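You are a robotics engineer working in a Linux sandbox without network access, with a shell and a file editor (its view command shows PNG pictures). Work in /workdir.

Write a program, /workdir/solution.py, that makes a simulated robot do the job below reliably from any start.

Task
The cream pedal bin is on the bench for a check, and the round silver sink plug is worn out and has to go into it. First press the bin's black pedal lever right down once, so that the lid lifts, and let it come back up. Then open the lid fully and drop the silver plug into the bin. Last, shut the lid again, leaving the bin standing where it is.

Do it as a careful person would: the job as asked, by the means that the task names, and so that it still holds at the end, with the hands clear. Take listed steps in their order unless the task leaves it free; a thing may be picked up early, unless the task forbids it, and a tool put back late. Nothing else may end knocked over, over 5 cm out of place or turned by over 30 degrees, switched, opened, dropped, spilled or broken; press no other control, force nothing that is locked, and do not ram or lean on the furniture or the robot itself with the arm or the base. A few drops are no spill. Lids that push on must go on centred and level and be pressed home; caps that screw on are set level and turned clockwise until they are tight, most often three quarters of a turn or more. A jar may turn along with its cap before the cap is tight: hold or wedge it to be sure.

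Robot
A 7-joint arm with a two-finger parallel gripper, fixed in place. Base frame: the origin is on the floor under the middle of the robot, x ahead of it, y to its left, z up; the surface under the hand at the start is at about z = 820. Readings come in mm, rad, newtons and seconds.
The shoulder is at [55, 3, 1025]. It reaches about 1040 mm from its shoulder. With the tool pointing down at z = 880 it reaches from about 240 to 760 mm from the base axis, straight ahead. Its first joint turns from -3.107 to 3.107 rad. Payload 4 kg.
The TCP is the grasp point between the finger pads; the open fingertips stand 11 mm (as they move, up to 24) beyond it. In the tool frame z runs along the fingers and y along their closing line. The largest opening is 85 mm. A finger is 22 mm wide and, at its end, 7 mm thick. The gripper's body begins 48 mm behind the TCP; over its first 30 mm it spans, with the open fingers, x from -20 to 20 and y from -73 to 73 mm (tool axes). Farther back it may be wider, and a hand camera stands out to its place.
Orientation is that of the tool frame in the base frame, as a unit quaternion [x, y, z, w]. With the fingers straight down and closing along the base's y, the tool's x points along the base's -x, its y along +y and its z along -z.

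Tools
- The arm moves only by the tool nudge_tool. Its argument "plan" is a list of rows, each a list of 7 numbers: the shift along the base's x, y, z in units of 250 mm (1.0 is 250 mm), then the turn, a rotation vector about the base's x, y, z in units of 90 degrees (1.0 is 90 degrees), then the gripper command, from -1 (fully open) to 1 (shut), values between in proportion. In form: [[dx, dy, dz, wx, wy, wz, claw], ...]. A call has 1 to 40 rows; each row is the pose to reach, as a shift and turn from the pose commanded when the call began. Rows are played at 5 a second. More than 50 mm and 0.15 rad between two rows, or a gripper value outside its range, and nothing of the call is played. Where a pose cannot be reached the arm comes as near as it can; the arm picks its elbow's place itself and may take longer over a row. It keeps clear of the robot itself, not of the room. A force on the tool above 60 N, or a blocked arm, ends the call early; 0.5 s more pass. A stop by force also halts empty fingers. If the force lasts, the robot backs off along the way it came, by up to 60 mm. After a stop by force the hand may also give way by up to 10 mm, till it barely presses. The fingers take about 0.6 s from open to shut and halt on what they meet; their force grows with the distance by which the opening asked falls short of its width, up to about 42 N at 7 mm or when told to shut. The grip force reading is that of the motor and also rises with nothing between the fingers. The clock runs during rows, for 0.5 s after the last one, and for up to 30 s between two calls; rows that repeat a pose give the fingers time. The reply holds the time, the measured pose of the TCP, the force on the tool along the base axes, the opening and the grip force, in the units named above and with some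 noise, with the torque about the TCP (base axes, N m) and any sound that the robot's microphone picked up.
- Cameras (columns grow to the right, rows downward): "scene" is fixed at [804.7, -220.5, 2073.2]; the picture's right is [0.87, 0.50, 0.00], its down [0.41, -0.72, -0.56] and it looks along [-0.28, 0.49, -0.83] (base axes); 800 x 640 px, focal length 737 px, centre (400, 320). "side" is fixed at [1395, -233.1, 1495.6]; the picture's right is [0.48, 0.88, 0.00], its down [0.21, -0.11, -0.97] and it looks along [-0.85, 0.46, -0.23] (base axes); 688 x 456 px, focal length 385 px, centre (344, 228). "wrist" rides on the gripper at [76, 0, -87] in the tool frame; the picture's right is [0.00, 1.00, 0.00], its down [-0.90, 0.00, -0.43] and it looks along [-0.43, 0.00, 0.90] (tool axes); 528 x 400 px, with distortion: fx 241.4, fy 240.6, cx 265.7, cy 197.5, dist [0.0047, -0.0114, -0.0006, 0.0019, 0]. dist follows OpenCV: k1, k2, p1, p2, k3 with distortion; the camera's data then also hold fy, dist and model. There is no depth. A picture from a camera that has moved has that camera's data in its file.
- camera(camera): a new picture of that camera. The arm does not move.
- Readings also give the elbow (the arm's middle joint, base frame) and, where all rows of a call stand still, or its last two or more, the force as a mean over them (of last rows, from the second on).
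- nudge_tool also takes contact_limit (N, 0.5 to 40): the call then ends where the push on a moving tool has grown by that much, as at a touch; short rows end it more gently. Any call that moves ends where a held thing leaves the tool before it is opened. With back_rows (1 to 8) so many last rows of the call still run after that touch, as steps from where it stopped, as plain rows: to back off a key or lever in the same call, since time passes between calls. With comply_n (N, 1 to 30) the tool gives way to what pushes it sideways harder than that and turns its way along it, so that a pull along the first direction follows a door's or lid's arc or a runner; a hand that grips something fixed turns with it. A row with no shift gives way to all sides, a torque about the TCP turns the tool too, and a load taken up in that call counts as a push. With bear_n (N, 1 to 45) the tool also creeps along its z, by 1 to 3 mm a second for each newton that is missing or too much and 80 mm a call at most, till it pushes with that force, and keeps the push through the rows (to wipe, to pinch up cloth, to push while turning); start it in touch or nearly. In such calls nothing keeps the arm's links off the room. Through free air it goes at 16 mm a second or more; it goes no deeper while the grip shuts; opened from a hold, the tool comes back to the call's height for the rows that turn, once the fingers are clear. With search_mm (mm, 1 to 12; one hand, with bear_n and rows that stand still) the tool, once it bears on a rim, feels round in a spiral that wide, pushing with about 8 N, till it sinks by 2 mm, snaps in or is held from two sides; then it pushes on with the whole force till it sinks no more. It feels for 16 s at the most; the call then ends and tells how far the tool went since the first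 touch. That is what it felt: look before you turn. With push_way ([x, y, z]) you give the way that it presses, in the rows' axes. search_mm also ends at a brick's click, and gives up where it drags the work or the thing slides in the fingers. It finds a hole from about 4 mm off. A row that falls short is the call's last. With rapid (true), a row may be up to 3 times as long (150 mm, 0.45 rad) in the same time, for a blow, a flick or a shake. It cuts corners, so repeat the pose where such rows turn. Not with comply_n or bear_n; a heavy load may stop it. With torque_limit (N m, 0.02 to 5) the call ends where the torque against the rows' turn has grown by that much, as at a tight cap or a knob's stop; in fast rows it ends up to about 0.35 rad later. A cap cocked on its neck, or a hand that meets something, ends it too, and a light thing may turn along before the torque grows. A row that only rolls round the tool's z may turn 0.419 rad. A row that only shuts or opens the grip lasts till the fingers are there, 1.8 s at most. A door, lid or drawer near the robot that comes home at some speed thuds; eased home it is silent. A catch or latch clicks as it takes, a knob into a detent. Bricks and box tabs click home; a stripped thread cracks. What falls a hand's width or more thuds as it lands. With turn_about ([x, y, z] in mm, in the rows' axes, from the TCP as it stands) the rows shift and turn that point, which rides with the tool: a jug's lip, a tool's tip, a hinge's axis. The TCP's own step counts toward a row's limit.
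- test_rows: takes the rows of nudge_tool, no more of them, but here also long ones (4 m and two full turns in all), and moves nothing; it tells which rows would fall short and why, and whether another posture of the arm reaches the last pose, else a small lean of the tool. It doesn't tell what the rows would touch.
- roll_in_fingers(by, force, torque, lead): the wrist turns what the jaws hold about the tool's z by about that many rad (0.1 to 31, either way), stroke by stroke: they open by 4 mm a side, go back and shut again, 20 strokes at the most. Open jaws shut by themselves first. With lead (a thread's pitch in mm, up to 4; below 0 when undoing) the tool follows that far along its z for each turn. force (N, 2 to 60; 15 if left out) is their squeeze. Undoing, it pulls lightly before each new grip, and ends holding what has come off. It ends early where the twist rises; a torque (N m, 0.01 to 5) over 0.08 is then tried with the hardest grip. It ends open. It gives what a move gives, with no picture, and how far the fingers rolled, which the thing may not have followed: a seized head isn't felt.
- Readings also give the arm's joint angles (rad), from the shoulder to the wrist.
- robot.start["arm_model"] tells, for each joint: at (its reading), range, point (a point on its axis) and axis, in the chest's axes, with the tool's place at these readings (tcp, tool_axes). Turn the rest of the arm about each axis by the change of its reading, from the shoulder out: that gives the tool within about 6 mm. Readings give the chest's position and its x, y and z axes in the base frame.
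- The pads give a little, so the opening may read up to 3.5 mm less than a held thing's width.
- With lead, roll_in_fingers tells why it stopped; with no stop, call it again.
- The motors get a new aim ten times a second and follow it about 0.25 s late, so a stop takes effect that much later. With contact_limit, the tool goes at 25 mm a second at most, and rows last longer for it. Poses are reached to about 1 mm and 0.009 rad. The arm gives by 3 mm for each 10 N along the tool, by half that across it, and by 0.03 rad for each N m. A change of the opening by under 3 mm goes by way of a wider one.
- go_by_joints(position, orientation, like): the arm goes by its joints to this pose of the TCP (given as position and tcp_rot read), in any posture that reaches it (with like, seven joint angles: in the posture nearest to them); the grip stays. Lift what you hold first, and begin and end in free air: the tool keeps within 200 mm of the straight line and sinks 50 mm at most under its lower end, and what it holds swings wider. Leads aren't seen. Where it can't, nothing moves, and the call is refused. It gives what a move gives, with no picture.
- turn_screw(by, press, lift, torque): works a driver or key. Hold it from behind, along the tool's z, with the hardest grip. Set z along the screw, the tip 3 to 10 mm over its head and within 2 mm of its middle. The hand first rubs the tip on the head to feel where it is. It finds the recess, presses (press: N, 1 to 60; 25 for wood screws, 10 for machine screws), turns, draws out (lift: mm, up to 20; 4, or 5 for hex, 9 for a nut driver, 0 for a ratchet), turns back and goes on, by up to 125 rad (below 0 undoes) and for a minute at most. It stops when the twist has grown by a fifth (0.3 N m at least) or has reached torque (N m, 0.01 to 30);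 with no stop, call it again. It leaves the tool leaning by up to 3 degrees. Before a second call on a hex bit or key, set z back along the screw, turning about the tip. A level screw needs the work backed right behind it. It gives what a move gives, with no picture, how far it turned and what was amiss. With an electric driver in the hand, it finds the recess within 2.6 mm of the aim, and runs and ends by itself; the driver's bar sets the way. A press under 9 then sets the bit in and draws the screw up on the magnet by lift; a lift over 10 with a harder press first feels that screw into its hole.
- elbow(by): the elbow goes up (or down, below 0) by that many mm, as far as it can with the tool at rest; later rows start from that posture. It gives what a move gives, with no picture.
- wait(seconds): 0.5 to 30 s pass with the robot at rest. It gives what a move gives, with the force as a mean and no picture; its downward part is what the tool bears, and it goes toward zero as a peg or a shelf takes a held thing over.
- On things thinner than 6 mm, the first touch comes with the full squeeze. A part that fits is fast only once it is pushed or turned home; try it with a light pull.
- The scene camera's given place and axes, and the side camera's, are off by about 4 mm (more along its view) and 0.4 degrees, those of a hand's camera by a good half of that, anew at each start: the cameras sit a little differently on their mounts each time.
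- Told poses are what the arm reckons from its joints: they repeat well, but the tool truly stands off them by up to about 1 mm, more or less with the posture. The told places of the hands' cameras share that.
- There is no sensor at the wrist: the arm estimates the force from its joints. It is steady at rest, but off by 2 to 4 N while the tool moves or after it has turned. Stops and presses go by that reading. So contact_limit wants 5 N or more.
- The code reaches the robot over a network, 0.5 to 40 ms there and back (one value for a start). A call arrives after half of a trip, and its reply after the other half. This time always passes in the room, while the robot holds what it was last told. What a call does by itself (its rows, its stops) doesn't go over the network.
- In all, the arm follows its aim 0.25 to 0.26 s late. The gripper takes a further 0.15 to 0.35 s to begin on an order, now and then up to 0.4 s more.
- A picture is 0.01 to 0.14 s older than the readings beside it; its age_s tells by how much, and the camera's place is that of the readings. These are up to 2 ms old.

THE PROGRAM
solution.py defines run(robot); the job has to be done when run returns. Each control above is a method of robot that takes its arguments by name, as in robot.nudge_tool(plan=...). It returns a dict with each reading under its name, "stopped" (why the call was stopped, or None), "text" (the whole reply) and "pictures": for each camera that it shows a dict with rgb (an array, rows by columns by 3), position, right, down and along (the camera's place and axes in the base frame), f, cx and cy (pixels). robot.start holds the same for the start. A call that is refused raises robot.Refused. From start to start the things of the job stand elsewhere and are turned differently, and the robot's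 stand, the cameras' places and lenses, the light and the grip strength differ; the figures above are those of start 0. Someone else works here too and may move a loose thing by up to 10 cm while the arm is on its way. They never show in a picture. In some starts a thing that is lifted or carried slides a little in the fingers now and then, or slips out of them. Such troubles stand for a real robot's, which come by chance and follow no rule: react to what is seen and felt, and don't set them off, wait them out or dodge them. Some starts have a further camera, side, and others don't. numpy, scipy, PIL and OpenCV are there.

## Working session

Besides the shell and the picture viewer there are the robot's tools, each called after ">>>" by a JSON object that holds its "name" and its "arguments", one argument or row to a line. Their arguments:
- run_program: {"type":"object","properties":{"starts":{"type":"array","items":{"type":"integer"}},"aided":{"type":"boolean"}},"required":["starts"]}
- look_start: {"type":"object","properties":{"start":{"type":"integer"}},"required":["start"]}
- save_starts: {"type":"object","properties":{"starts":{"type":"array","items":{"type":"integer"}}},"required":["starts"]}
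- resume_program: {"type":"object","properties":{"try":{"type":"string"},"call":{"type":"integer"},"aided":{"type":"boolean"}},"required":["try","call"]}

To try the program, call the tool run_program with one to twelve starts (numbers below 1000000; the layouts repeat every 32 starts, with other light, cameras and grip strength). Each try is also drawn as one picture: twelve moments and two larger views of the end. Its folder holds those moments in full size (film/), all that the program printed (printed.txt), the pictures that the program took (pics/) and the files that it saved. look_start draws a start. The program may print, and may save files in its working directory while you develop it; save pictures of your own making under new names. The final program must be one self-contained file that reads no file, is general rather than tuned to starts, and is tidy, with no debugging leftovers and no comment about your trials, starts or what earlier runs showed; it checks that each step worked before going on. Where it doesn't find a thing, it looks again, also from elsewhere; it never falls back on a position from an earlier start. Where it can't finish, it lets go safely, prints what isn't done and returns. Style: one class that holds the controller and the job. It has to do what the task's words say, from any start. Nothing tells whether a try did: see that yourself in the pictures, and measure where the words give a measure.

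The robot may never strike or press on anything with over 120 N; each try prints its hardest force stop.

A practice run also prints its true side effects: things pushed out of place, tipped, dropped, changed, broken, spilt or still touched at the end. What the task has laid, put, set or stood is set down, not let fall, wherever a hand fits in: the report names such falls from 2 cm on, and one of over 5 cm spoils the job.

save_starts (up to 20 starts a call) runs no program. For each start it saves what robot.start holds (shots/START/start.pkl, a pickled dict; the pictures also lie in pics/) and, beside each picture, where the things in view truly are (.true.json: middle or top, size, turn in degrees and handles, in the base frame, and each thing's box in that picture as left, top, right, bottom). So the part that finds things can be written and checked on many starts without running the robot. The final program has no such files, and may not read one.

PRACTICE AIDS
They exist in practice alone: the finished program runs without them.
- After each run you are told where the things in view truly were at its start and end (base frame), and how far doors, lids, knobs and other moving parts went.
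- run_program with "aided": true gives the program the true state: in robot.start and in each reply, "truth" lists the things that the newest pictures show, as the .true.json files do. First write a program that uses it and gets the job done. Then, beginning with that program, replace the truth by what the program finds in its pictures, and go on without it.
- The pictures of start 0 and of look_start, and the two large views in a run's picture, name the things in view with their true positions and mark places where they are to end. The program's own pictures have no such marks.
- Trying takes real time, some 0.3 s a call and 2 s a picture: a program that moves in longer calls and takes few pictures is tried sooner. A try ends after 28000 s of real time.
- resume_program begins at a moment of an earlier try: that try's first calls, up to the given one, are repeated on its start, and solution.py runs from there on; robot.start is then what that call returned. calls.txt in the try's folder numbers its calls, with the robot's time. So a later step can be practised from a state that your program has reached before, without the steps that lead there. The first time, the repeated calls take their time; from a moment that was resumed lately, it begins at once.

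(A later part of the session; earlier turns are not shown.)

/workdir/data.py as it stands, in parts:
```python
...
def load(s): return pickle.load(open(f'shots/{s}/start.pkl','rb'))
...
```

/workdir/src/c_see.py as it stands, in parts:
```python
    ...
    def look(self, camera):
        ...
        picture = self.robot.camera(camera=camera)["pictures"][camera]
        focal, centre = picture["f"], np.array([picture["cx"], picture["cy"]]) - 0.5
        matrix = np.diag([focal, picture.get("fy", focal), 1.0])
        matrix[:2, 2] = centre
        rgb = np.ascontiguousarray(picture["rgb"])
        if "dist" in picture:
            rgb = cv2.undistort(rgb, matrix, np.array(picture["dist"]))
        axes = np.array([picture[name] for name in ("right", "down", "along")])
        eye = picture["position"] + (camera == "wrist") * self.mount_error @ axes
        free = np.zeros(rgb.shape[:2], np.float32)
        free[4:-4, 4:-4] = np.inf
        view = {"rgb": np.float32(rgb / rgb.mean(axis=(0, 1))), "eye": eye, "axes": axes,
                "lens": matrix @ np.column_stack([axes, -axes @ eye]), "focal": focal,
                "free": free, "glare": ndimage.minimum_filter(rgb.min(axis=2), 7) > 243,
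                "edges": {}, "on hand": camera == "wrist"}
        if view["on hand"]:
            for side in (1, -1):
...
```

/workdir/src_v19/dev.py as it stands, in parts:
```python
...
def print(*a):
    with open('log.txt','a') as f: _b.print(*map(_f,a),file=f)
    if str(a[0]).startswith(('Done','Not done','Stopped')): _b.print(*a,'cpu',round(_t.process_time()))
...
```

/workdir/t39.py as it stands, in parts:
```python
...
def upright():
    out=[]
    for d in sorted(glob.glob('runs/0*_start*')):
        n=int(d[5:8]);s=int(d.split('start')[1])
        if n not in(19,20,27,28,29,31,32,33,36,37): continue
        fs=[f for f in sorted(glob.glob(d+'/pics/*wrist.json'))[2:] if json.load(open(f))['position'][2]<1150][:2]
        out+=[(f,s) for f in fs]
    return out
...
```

>>> {"name": "run_program", "arguments": {
  "starts": [5079,5080,5081,5082,5083,5084,5085,5086,5087,5088,5089,5090]
}}

```text
start 5079: the program ran to its end; ended at 196 s after 87 calls; force stops 0; side effects: none; picture: runs/043_start5079/film.png
truly, at the start (base frame, mm): pedal middle [388.0, -413.0, 859.0], turned to -0.0 degrees (shut 0.0, open 6.0); pedal bin lid middle [528.0, -465.0, 1183.0], turned to -0.0 degrees (shut 0.0, open 94.0); plug middle [751.0, -314.0, 833.0], turned -34.0 degrees; pedal bin middle [529.0, -465.0, 992.0], turned -110.0 degrees
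truly, at the end (base frame, mm): pedal middle [388.0, -414.0, 859.0], turned to -0.0 degrees (shut 0.0, open 6.0); pedal bin lid middle [528.0, -465.0, 1183.0], turned to -0.0 degrees (shut 0.0, open 94.0); plug middle [530.0, -467.0, 857.0], turned -43.0 degrees; pedal bin middle [529.0, -465.0, 992.0], turned -110.0 degrees
truly, parts that move: pedal turns from 0 (shut) to 6 (open) degrees: -0 at the start, -0 to 6.5 on the way, -0 at the end; pedal bin lid turns from 0 (shut) to 94 (open) degrees: -0 at the start, -0 to 94 on the way, -0 at the end; spares drawer slides from 0 (shut) to 340 (open) mm: 0 at the start, 0 to 0 on the way, 0 at the end; check scale tare button slides from 0 (shut) to 2 (open) mm: -0 at the start, -0 to -0 on the way, -0 at the end; emergency stop slides from 0 (shut) to 8 (open) mm: 0 at the start, 0 to 0 on the way, 0 at the end; belt direction switch turns from 0 (shut) to 60 (open) degrees: 0 at the start, 0 to 0 on the way, 0 at the end
Done.

start 5080: the program ran to its end; ended at 265 s after 136 calls; force stops 0; side effects: none; picture: runs/043_start5080/film.png
truly, at the start (base frame, mm): pedal middle [639.0, -38.0, 859.0], turned to -0.0 degrees (shut 0.0, open 6.0); pedal bin lid middle [780.0, -87.0, 1183.0], turned to -0.0 degrees (shut 0.0, open 94.0); plug middle [641.0, 202.0, 833.0], turned 99.0 degrees; pedal bin middle [781.0, -87.0, 992.0], turned -109.0 degrees
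truly, at the end (base frame, mm): pedal middle [639.0, -38.0, 859.0], turned to -0.0 degrees (shut 0.0, open 6.0); pedal bin lid middle [780.0, -87.0, 1183.0], turned to -0.0 degrees (shut 0.0, open 94.0); plug middle [776.0, -88.0, 857.0], turned 134.0 degrees; pedal bin middle [781.0, -87.0, 992.0], turned -109.0 degrees
truly, parts that move: pedal turns from 0 (shut) to 6 (open) degrees: -0 at the start, -0 to 6.5 on the way, -0 at the end; pedal bin lid turns from 0 (shut) to 94 (open) degrees: -0 at the start, -0 to 94 on the way, -0 at the end; spares drawer slides from 0 (shut) to 340 (open) mm: 0 at the start, 0 to 0 on the way, 0 at the end; check scale tare button slides from 0 (shut) to 2 (open) mm: -0 at the start, -0 to -0 on the way, -0 at the end
Done.

start 5081: the program ran to its end; ended at 162 s after 72 calls; force stops 0; side effects: none; picture: runs/043_start5081/film.png
truly, at the start (base frame, mm): pedal middle [547.0, -98.0, 859.0], turned to -0.0 degrees (shut 0.0, open 6.0); pedal bin lid middle [609.0, -234.0, 1183.0], turned to -0.0 degrees (shut 0.0, open 94.0); plug middle [649.0, 63.0, 833.0], turned 179.0 degrees; pedal bin middle [609.0, -235.0, 992.0], turned -156.0 degrees; check scale tare button middle [714.0, 175.0, 839.0], slid to -0.0 (shut 0.0, open 2.0)
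truly, at the end (base frame, mm): pedal middle [547.0, -98.0, 859.0], turned to -0.0 degrees (shut 0.0, open 6.0); pedal bin lid middle [609.0, -234.0, 1183.0], turned to -0.0 degrees (shut 0.0, open 94.0); plug middle [603.0, -233.0, 857.0], turned 160.0 degrees; pedal bin middle [609.0, -235.0, 992.0], turned -156.0 degrees
truly, parts that move: pedal turns from 0 (shut) to 6 (open) degrees: -0 at the start, -0 to 6.5 on the way, -0 at the end; pedal bin lid turns from 0 (shut) to 94 (open) degrees: -0 at the start, -0 to 94 on the way, -0 at the end; check scale tare button slides from 0 (shut) to 2 (open) mm: -0 at the start, -0 to -0 on the way, -0 at the end; spares drawer slides from 0 (shut) to 340 (open) mm: 0 at the start, 0 to 0 on the way, 0 at the end; emergency stop slides from 0 (shut) to 8 (open) mm: 0 at the start, 0 to 0 on the way, 0 at the end
Done.

start 5082: the program ran to its end; ended at 189 s after 88 calls; force stops 0; side effects: none; picture: runs/043_start5082/film.png
truly, at the start (base frame, mm): pedal middle [417.0, -498.0, 859.0], turned to -0.0 degrees (shut 0.0, open 6.0); pedal bin lid middle [565.0, -482.0, 1183.0], turned to -0.0 degrees (shut 0.0, open 94.0); plug middle [598.0, -142.0, 833.0], turned 170.0 degrees; pedal bin middle [566.0, -482.0, 992.0], turned -84.0 degrees
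truly, at the end (base frame, mm): pedal middle [417.0, -498.0, 859.0], turned to -0.0 degrees (shut 0.0, open 6.0); pedal bin lid middle [565.0, -482.0, 1183.0], turned to -0.0 degrees (shut 0.0, open 94.0); plug middle [572.0, -481.0, 857.0], turned 136.0 degrees; pedal bin middle [566.0, -482.0, 992.0], turned -84.0 degrees
truly, parts that move: pedal turns from 0 (shut) to 6 (open) degrees: -0 at the start, -0 to 6.5 on the way, -0 at the end; pedal bin lid turns from 0 (shut) to 94 (open) degrees: -0 at the start, -0 to 94 on the way, -0 at the end; spares drawer slides from 0 (shut) to 340 (open) mm: 0 at the start, 0 to 0 on the way, 0 at the end; tool drawer slides from 0 (shut) to 340 (open) mm: 0 at the start, 0 to 0 on the way, 0 at the end; check scale tare button slides from 0 (shut) to 2 (open) mm: -0 at the start, -0 to -0 on the way, -0 at the end
Done.

start 5083: the program ran to its end; ended at 182 s after 81 calls; force stops 0; side effects: none; picture: runs/043_start5083/film.png
truly, at the start (base frame, mm): pedal middle [559.0, 36.0, 859.0], turned to -0.0 degrees (shut 0.0, open 6.0); pedal bin lid middle [704.0, 71.0, 1183.0], turned to -0.0 degrees (shut 0.0, open 94.0); plug middle [264.0, 365.0, 833.0], turned 153.0 degrees; pedal bin middle [705.0, 71.0, 992.0], turned -76.0 degrees; check scale tare button middle [614.0, 275.0, 839.0], slid to -0.0 (shut 0.0, open 2.0); check scale middle [700.0, 330.0, 829.0], turned -90.0 degrees
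truly, at the end (base frame, mm): pedal middle [559.0, 36.0, 859.0], turned to -0.0 degrees (shut 0.0, open 6.0); pedal bin lid middle [704.0, 71.0, 1183.0], turned to -0.0 degrees (shut 0.0, open 94.0); plug middle [702.0, 68.0, 857.0], turned 113.0 degrees; pedal bin middle [705.0, 71.0, 992.0], turned -77.0 degrees
truly, parts that move: pedal turns from 0 (shut) to 6 (open) degrees: -0 at the start, -0 to 6.5 on the way, -0 at the end; pedal bin lid turns from 0 (shut) to 94 (open) degrees: -0 at the start, -0 to 94 on the way, -0 at the end; check scale tare button slides from 0 (shut) to 2 (open) mm: -0 at the start, -0 to -0 on the way, -0 at the end
Done.

start 5084: the program ran to its end; ended at 170 s after 72 calls; force stops 0; side effects: none; picture: runs/043_start5084/film.png
truly, at the start (base frame, mm): pedal middle [603.0, 164.0, 859.0], turned to -0.0 degrees (shut 0.0, open 6.0); pedal bin lid middle [745.0, 119.0, 1183.0], turned to -0.0 degrees (shut 0.0, open 94.0); plug middle [507.0, 455.0, 833.0], turned 156.0 degrees; pedal bin middle [746.0, 119.0, 992.0], turned -108.0 degrees; weed killer sachet middle [555.0, -113.0, 823.0], turned 13.0 degrees; sponge middle [550.0, -238.0, 836.0]; rubber stamp middle [675.0, -228.0, 859.0], turned -90.0 degrees; weed killer sachet middle [680.0, -108.0, 823.0], turned 7.0 degrees; ink pad middle [565.0, -373.0, 828.0], turned -90.0 degrees; weed killer sachet middle [805.0, -113.0, 823.0], turned -5.0 degrees
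truly, at the end (base frame, mm): pedal middle [603.0, 164.0, 859.0], turned to -0.0 degrees (shut 0.0, open 6.0); pedal bin lid middle [745.0, 119.0, 1183.0], turned to -0.0 degrees (shut 0.0, open 94.0); plug middle [747.0, 122.0, 857.0], turned 113.0 degrees; pedal bin middle [746.0, 119.0, 992.0], turned -108.0 degrees
truly, parts that move: pedal turns from 0 (shut) to 6 (open) degrees: -0 at the start, -0 to 6.5 on the way, -0 at the end; pedal bin lid turns from 0 (shut) to 94 (open) degrees: -0 at the start, -0 to 94 on the way, -0 at the end; check scale tare button slides from 0 (shut) to 2 (open) mm: -0 at the start, -0 to -0 on the way, -0 at the end
Done.

start 5085: the program ran to its end; ended at 173 s after 73 calls; force stops 0; side effects: none; picture: runs/043_start5085/film.png
truly, at the start (base frame, mm): pedal middle [109.0, -493.0, 859.0], turned to -0.0 degrees (shut 0.0, open 6.0); pedal bin lid middle [248.0, -547.0, 1183.0], turned to -0.0 degrees (shut 0.0, open 94.0); plug middle [519.0, -473.0, 833.0], turned -126.0 degrees; pedal bin middle [249.0, -547.0, 992.0], turned -111.0 degrees
truly, at the end (base frame, mm): pedal middle [109.0, -494.0, 859.0], turned to -0.0 degrees (shut 0.0, open 6.0); pedal bin lid middle [248.0, -547.0, 1183.0], turned to -0.0 degrees (shut 0.0, open 94.0); plug middle [244.0, -546.0, 857.0], turned -87.0 degrees; pedal bin middle [249.0, -547.0, 992.0], turned -111.0 degrees
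truly, parts that move: pedal turns from 0 (shut) to 6 (open) degrees: -0 at the start, -0 to 6.5 on the way, -0 at the end; pedal bin lid turns from 0 (shut) to 94 (open) degrees: -0 at the start, -0 to 94 on the way, -0 at the end; spares drawer slides from 0 (shut) to 340 (open) mm: 0 at the start, 0 to 0 on the way, 0 at the end; tool drawer slides from 0 (shut) to 340 (open) mm: 0 at the start, 0 to 0 on the way, 0 at the end; check scale tare button slides from 0 (shut) to 2 (open) mm: -0 at the start, -0 to -0 on the way, -0 at the end
Done.

start 5086: the program ran to its end; ended at 174 s after 73 calls; force stops 0; side effects: none; picture: runs/043_start5086/film.png
truly, at the start (base frame, mm): pedal middle [429.0, -421.0, 859.0], turned to -0.0 degrees (shut 0.0, open 6.0); pedal bin lid middle [578.0, -424.0, 1183.0], turned to -0.0 degrees (shut 0.0, open 94.0); plug middle [551.0, -110.0, 833.0], turned -9.0 degrees; pedal bin middle [579.0, -424.0, 992.0], turned -91.0 degrees
truly, at the end (base frame, mm): pedal middle [429.0, -421.0, 859.0], turned to -0.0 degrees (shut 0.0, open 6.0); pedal bin lid middle [578.0, -424.0, 1183.0], turned to -0.0 degrees (shut 0.0, open 94.0); pedal bin middle [579.0, -424.0, 992.0], turned -91.0 degrees
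truly, parts that move: pedal turns from 0 (shut) to 6 (open) degrees: -0 at the start, -0 to 6.5 on the way, -0 at the end; pedal bin lid turns from 0 (shut) to 94 (open) degrees: -0 at the start, -0 to 94 on the way, -0 at the end; tool drawer slides from 0 (shut) to 340 (open) mm: 0 at the start, 0 to 0 on the way, 0 at the end; spares drawer slides from 0 (shut) to 340 (open) mm: 0 at the start, 0 to 0 on the way, 0 at the end
Done.

start 5087: the program ran to its end; ended at 193 s after 82 calls; force stops 0; side effects: none; picture: runs/043_start5087/film.png
truly, at the start (base frame, mm): pedal middle [346.0, 442.0, 859.0], turned to -0.0 degrees (shut 0.0, open 6.0); pedal bin lid middle [409.0, 577.0, 1183.0], turned to -0.0 degrees (shut 0.0, open 94.0); plug middle [184.0, 731.0, 833.0], turned -35.0 degrees; pedal bin middle [409.0, 578.0, 992.0], turned -25.0 degrees
truly, at the end (base frame, mm): pedal middle [346.0, 442.0, 859.0], turned to -0.0 degrees (shut 0.0, open 6.0); pedal bin lid middle [409.0, 577.0, 1183.0], turned to -0.0 degrees (shut 0.0, open 94.0); plug middle [410.0, 582.0, 857.0], turned -177.0 degrees; pedal bin middle [410.0, 578.0, 992.0], turned -25.0 degrees
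truly, parts that move: pedal turns from 0 (shut) to 6 (open) degrees: -0 at the start, -0 to 6.5 on the way, -0 at the end; pedal bin lid turns from 0 (shut) to 94 (open) degrees: -0 at the start, -0 to 94 on the way, -0 at the end; spares drawer slides from 0 (shut) to 340 (open) mm: 0 at the start, 0 to 0 on the way, 0 at the end; check scale tare button slides from 0 (shut) to 2 (open) mm: -0 at the start, -0 to -0 on the way, -0 at the end
Done.

start 5088: the program ran to its end; ended at 166 s after 72 calls; force stops 0; side effects: none; picture: runs/043_start5088/film.png
truly, at the start (base frame, mm): pedal middle [663.0, 73.0, 859.0], turned to -0.0 degrees (shut 0.0, open 6.0); pedal bin lid middle [681.0, 221.0, 1183.0], turned to -0.0 degrees (shut 0.0, open 94.0); plug middle [502.0, 639.0, 833.0], turned -146.0 degrees; pedal bin middle [681.0, 222.0, 992.0], turned -7.0 degrees; weed killer sachet middle [655.0, -109.0, 823.0], turned 13.0 degrees; sponge middle [650.0, -234.0, 836.0]
truly, at the end (base frame, mm): pedal middle [663.0, 73.0, 859.0], turned to -0.0 degrees (shut 0.0, open 6.0); pedal bin lid middle [681.0, 221.0, 1183.0], turned to -0.0 degrees (shut 0.0, open 94.0); plug middle [678.0, 224.0, 857.0], turned 174.0 degrees; pedal bin middle [681.0, 222.0, 992.0], turned -7.0 degrees
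truly, parts that move: pedal turns from 0 (shut) to 6 (open) degrees: -0 at the start, -0 to 6.5 on the way, -0 at the end; pedal bin lid turns from 0 (shut) to 94 (open) degrees: -0 at the start, -0 to 94 on the way, -0 at the end; spares drawer slides from 0 (shut) to 340 (open) mm: 0 at the start, 0 to 0 on the way, 0 at the end; tool drawer slides from 0 (shut) to 340 (open) mm: 0 at the start, 0 to 0 on the way, 0 at the end; check scale tare button slides from 0 (shut) to 2 (open) mm: -0 at the start, -0 to -0 on the way, -0 at the end; emergency stop slides from 0 (shut) to 8 (open) mm: 0 at the start, 0 to 0 on the way, 0 at the end; belt stop button slides from 0 (shut) to 4 (open) mm: -0 at the start, -0 to -0 on the way, -0 at the end; count reset button slides from 0 (shut) to 4 (open) mm: -0 at the start, -0 to -0 on the way, -0 at the end
Done.

start 5089: the program ran to its end; ended at 204 s after 98 calls; force stops 0; side effects: none; picture: runs/043_start5089/film.png
truly, at the start (base frame, mm): pedal middle [55.0, -715.0, 859.0], turned to -0.0 degrees (shut 0.0, open 6.0); pedal bin lid middle [202.0, -739.0, 1183.0], turned to -0.0 degrees (shut 0.0, open 94.0); plug middle [645.0, -637.0, 833.0], turned 178.0 degrees; pedal bin middle [203.0, -739.0, 992.0], turned -99.0 degrees
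truly, at the end (base frame, mm): pedal middle [55.0, -716.0, 859.0], turned to -0.0 degrees (shut 0.0, open 6.0); pedal bin lid middle [202.0, -739.0, 1183.0], turned to -0.0 degrees (shut 0.0, open 94.0); plug middle [204.0, -734.0, 857.0], turned 136.0 degrees; pedal bin middle [203.0, -739.0, 992.0], turned -99.0 degrees
truly, parts that move: pedal turns from 0 (shut) to 6 (open) degrees: -0 at the start, -0 to 6.5 on the way, -0 at the end; pedal bin lid turns from 0 (shut) to 94 (open) degrees: -0 at the start, -0 to 94 on the way, -0 at the end; tool drawer slides from 0 (shut) to 340 (open) mm: 0 at the start, 0 to 0 on the way, 0 at the end; spares drawer slides from 0 (shut) to 340 (open) mm: 0 at the start, 0 to 0 on the way, 0 at the end
Done.

start 5090: the program ran to its end; ended at 200 s after 87 calls; force stops 0; side effects: none; picture: runs/043_start5090/film.png
truly, at the start (base frame, mm): pedal middle [504.0, 146.0, 859.0], turned to -0.0 degrees (shut 0.0, open 6.0); pedal bin lid middle [645.0, 97.0, 1183.0], turned to -0.0 degrees (shut 0.0, open 94.0); plug middle [526.0, 352.0, 833.0], turned 86.0 degrees; pedal bin middle [646.0, 97.0, 992.0], turned -109.0 degrees; weed killer sachet middle [555.0, -250.0, 823.0], turned 13.0 degrees; weed killer sachet middle [680.0, -245.0, 823.0], turned 7.0 degrees; sponge middle [550.0, -375.0, 836.0]; rubber stamp middle [675.0, -365.0, 859.0], turned -90.0 degrees; spares drawer middle [412.0, -32.0, 701.0], slid to 0.0 (shut 0.0, open 340.0)
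truly, at the end (base frame, mm): pedal middle [504.0, 146.0, 859.0], turned to -0.0 degrees (shut 0.0, open 6.0); pedal bin lid middle [645.0, 97.0, 1183.0], turned to -0.0 degrees (shut 0.0, open 94.0); plug middle [647.0, 97.0, 857.0], turned 45.0 degrees; pedal bin middle [646.0, 97.0, 992.0], turned -109.0 degrees
truly, parts that move: pedal turns from 0 (shut) to 6 (open) degrees: -0 at the start, -0 to 6.5 on the way, -0 at the end; pedal bin lid turns from 0 (shut) to 94 (open) degrees: -0 at the start, -0 to 94 on the way, -0 at the end; spares drawer slides from 0 (shut) to 340 (open) mm: 0 at the start, 0 to 0 on the way, 0 at the end; check scale tare button slides from 0 (shut) to 2 (open) mm: -0 at the start, -0 to -0 on the way, -0 at the end; belt direction switch turns from 0 (shut) to 60 (open) degrees: 0 at the start, 0 to 0 on the way, 0 at the end
Done.
```

```bash
cd /workdir && sed -n 38,62p runs/042_start5056/calls.txt | tr '\n' ';'; ls runs/042_start5056/pics/*.png | head -24 | xargs -n1 basename | tr '\n' ' '; ls runs/042_start5056/film runs/043_start5086/film | tr '\n' ' '; ls runs/043_start5086/pics/*.png | xargs -n1 basename | tr '\n' ' '
```

```text
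38 94.1 s camera;39 97.0 s wait;40 97.0 s camera;41 98.2 s camera;42 102.1 s go_by_joints;43 106.1 s go_by_joints;44 108.3 s go_by_joints;45 108.3 s test_rows;46 109.3 s wait;47 109.3 s camera;48 111.9 s nudge_tool;49 112.9 s wait;50 113.0 s camera;51 115.9 s nudge_tool;52 118.6 s nudge_tool;53 120.7 s nudge_tool;54 122.8 s nudge_tool;55 123.3 s test_rows;56 127.2 s nudge_tool;57 127.2 s camera;58 131.7 s nudge_tool;59 132.7 s wait;60 132.7 s camera;61 136.9 s go_by_joints;62 138.1 s go_by_joints;000_scene.png 000_side.png 000_wrist.png 001_scene.png 010_wrist.png 018_scene.png 019_side.png 027_scene.png 028_side.png 037_wrist.png 048_wrist.png 049_scene.png 050_scene.png 052_wrist.png 053_side.png 061_wrist.png 064_wrist.png 073_scene.png 076_wrist.png 083_wrist.png 086_wrist.png 097_wrist.png 104_wrist.png 105_scene.png runs/042_start5056/film: 00_0s.png 01_25s.png 02_55s.png 03_85s.png 04_102s.png 05_127s.png 06_179s.png 07_210s.png 08_246s.png 09_293s.png 10_367s.png 11_393s.png  runs/043_start5086/film: 00_0s.png 01_13s.png 02_35s.png 03_44s.png 04_58s.png 05_70s.png 06_91s.png 07_100s.png 08_120s.png 09_135s.png 10_167s.png 11_174s.png 000_scene.png 000_side.png 000_wrist.png 001_scene.png 009_wrist.png 018_scene.png 019_side.png 027_scene.png 028_side.png 037_wrist.png 048_wrist.png 049_scene.png 058_wrist.png 061_wrist.png 082_wrist.png 092_wrist.png 093_scene.png 
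```

View /workdir/runs/042_start5056/film.png

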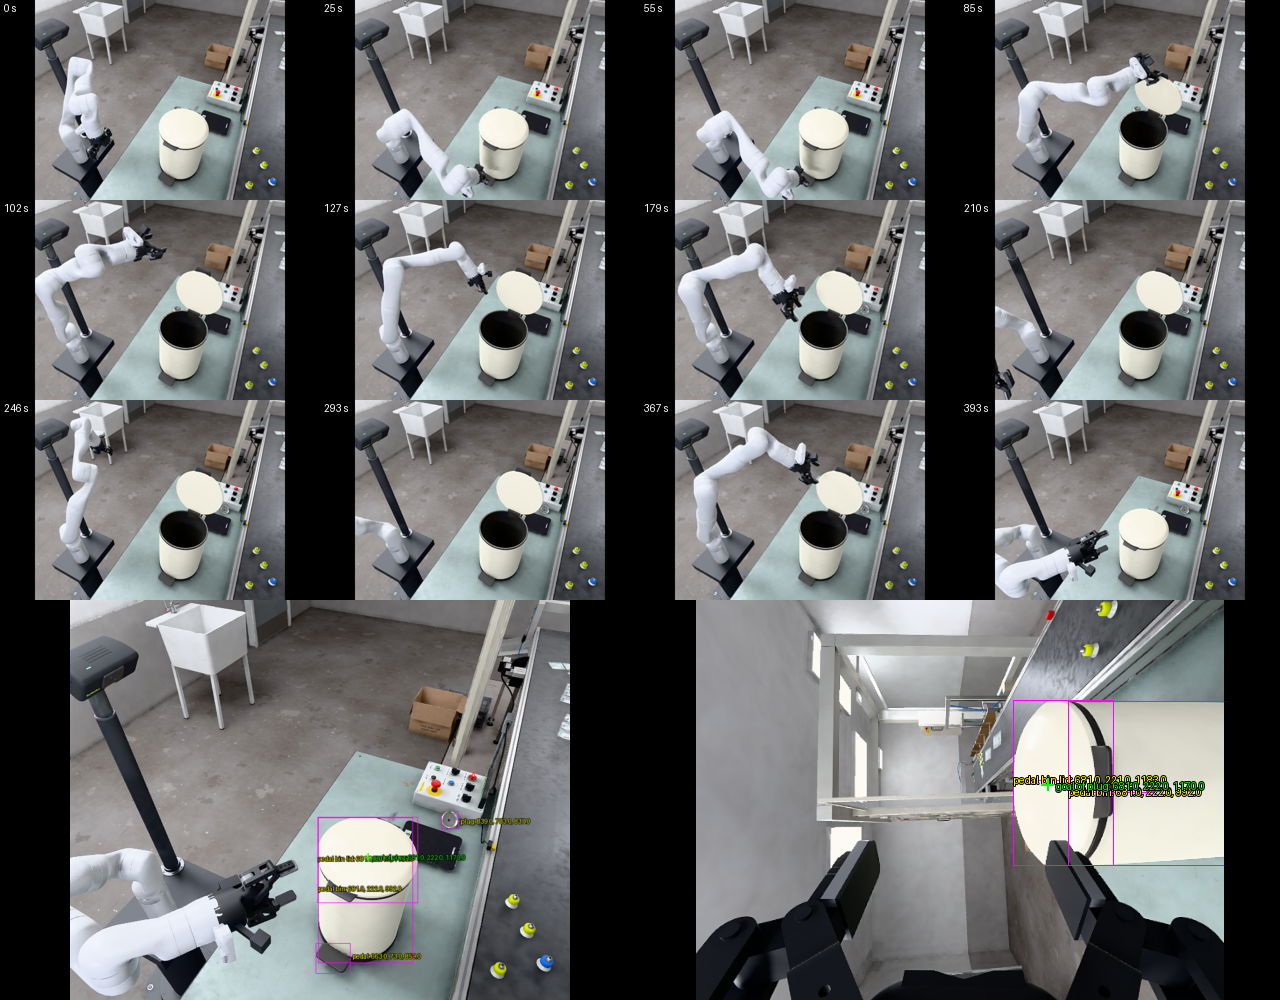

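View /workdir/runs/043_start5086/film.png

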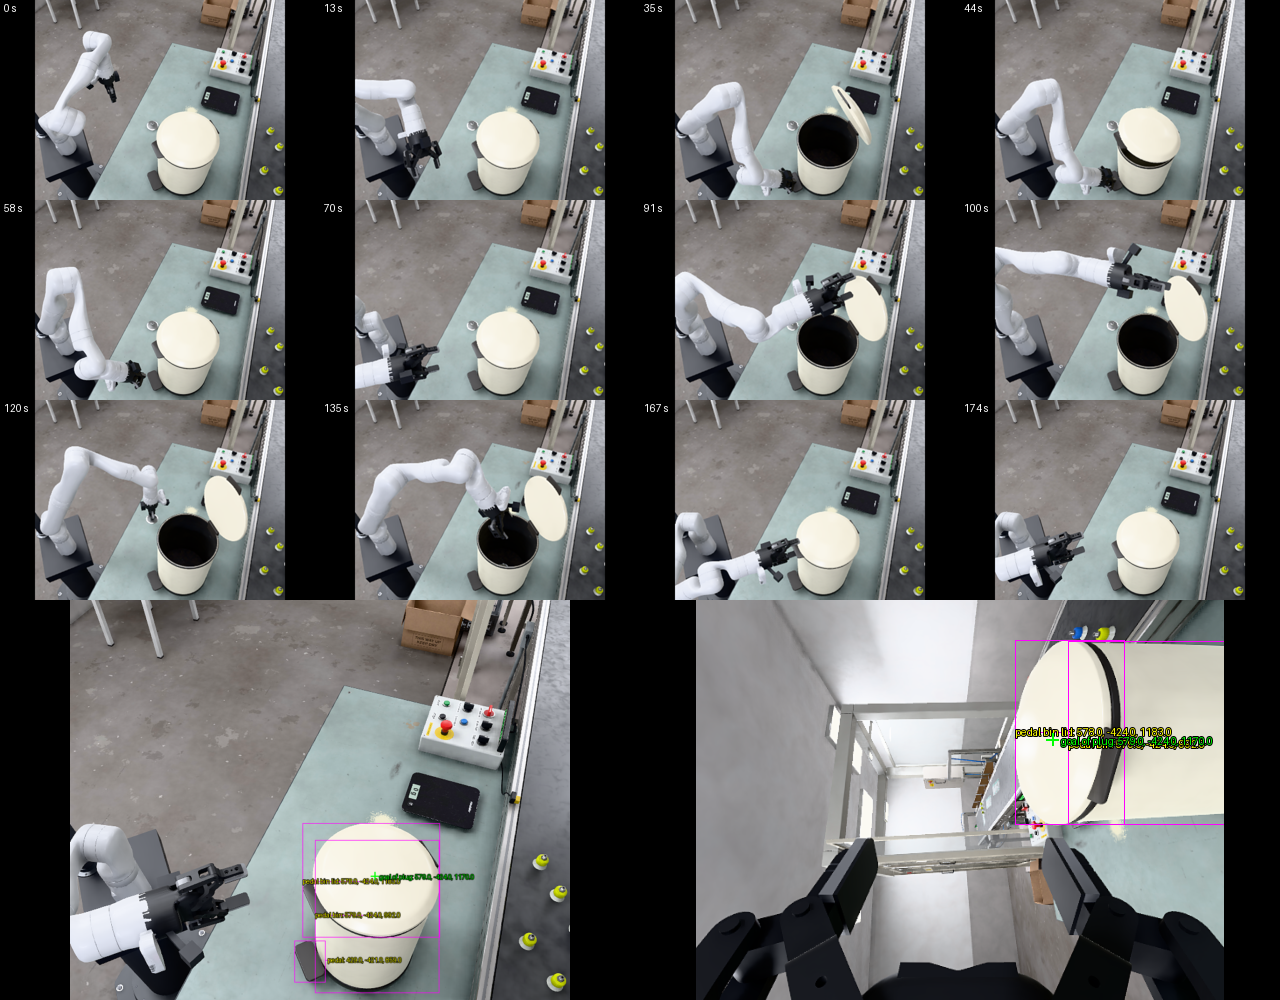

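```bash
cd /workdir && python - <<'E'
import cv2,numpy as np,glob,json
d='runs/042_start5056/'
fs=[d+'pics/'+n+'.png' for n in('064_wrist','073_scene','076_wrist','086_wrist','097_wrist','105_scene')]+[d+'film/06_179s.png','runs/043_start5086/film/09_135s.png']
ims=[]
for f in fs:
    im=cv2.imread(f)
    if '5086' in f: h,w=im.shape[:2];im=im[int(.45*h):int(.85*h),int(.4*w):int(.8*w)]
    im=cv2.resize(im,(400,310),interpolation=cv2.INTER_AREA);cv2.putText(im,f[14:],(3,16),0,.5,(0,255,255),1);ims.append(im)
cv2.imwrite('v/a.png',np.vstack([np.hstack(ims[:4]),np.hstack(ims[4:])]))
import re
for d in sorted(glob.glob('runs/04[1-3]_start*')):
    c=' '.join(l.split()[-1] for l in open(d+'/calls.txt'))
    n=len(c.split())
    carries=len(re.findall('wait camera (?:nudge_tool ){3,4}test_rows',c))
    near=sum(json.load(open(f))['position'][2]<1050 for f in sorted(glob.glob(d+'/pics/*wrist.json'))[2:])
    if n>77: print(d[-4:],n,'carries',carries,'close looks',near)
E
sed -n 56,90p runs/042_start5056/calls.txt | tr '\n' ';'
```

```text
5045 107 carries 2 close looks 2
5057 85 carries 1 close looks 2
5056 212 carries 2 close looks 2
5078 104 carries 2 close looks 3
5079 87 carries 1 close looks 2
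5080 136 carries 3 close looks 5
5082 88 carries 1 close looks 2
5083 81 carries 1 close looks 2
5087 82 carries 1 close looks 2
5089 98 carries 1 close looks 1
5090 87 carries 1 close looks 2
56 127.2 s nudge_tool;57 127.2 s camera;58 131.7 s nudge_tool;59 132.7 s wait;60 132.7 s camera;61 136.9 s go_by_joints;62 138.1 s go_by_joints;63 139.2 s go_by_joints;64 139.2 s test_rows;65 140.2 s wait;66 140.2 s camera;67 143.1 s nudge_tool;68 144.1 s wait;69 144.1 s camera;70 147.2 s nudge_tool;71 149.9 s nudge_tool;72 151.9 s nudge_tool;73 154.0 s nudge_tool;74 154.5 s test_rows;75 159.9 s nudge_tool;76 162.3 s nudge_tool;77 163.3 s wait;78 163.3 s camera;79 165.7 s go_by_joints;80 166.9 s go_by_joints;81 168.0 s go_by_joints;82 168.0 s test_rows;83 169.0 s wait;84 169.1 s camera;85 169.1 s camera;86 172.1 s wait;87 172.1 s camera;88 174.2 s camera;89 179.1 s go_by_joints;90 181.1 s go_by_joints;
```

View /workdir/v/a.png

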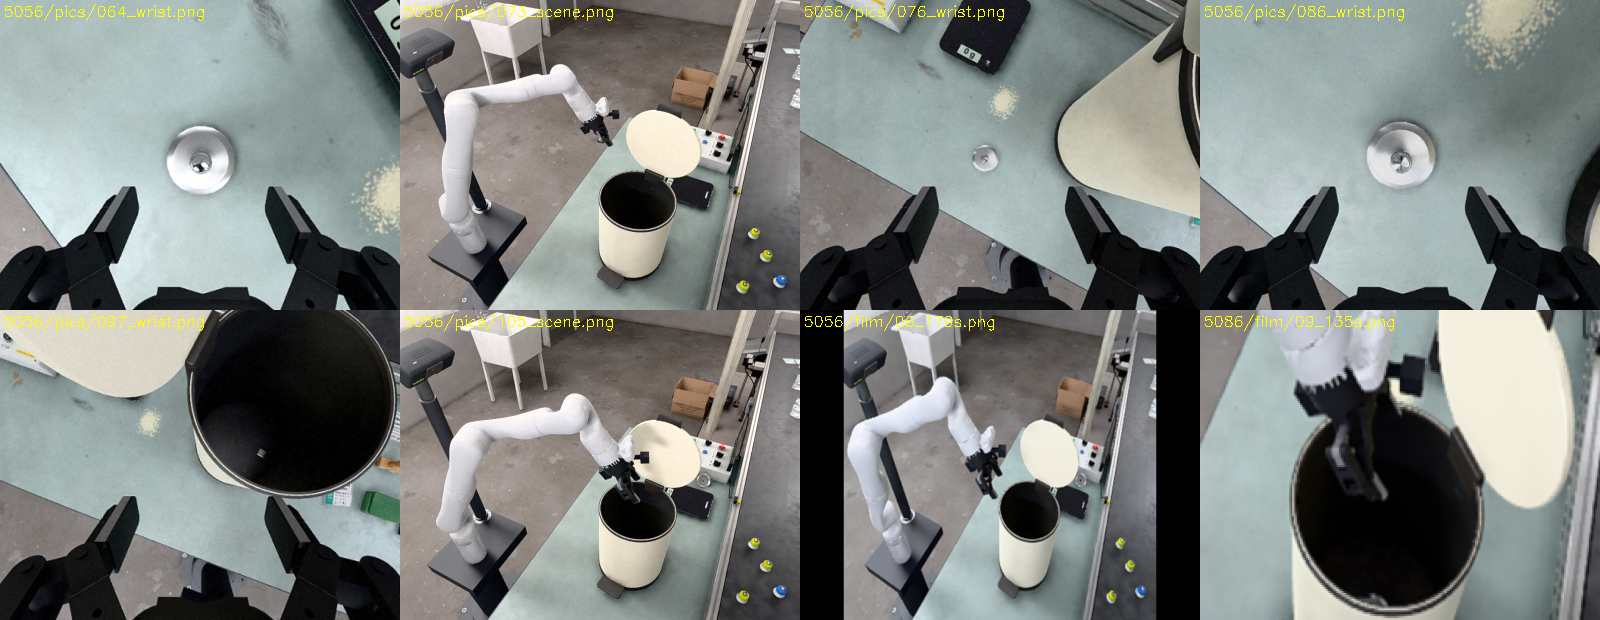

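```bash
cd /workdir && cmp solution.py final_v19.py && cmp solution.py runs/043_start5090/solution.py; grep -nE "DEV|pickle|[^_]open\(|truth|imwrite|sleep" solution.py; grep -n "print(" solution.py; grep -n "^class \|^import\|^from" solution.py
```

```text
1133:            print(f"Stopped: {trouble}.")
1155:        print("Not done: " + ", ".join(name for name, _ in steps) + "." if steps else "Done.")
6:import itertools
7:import warnings
9:import cv2
10:import numpy as np
11:from scipy import ndimage
12:from scipy.spatial import ConvexHull
13:from scipy.spatial.transform import Rotation
179:class PedalBinJob:
```

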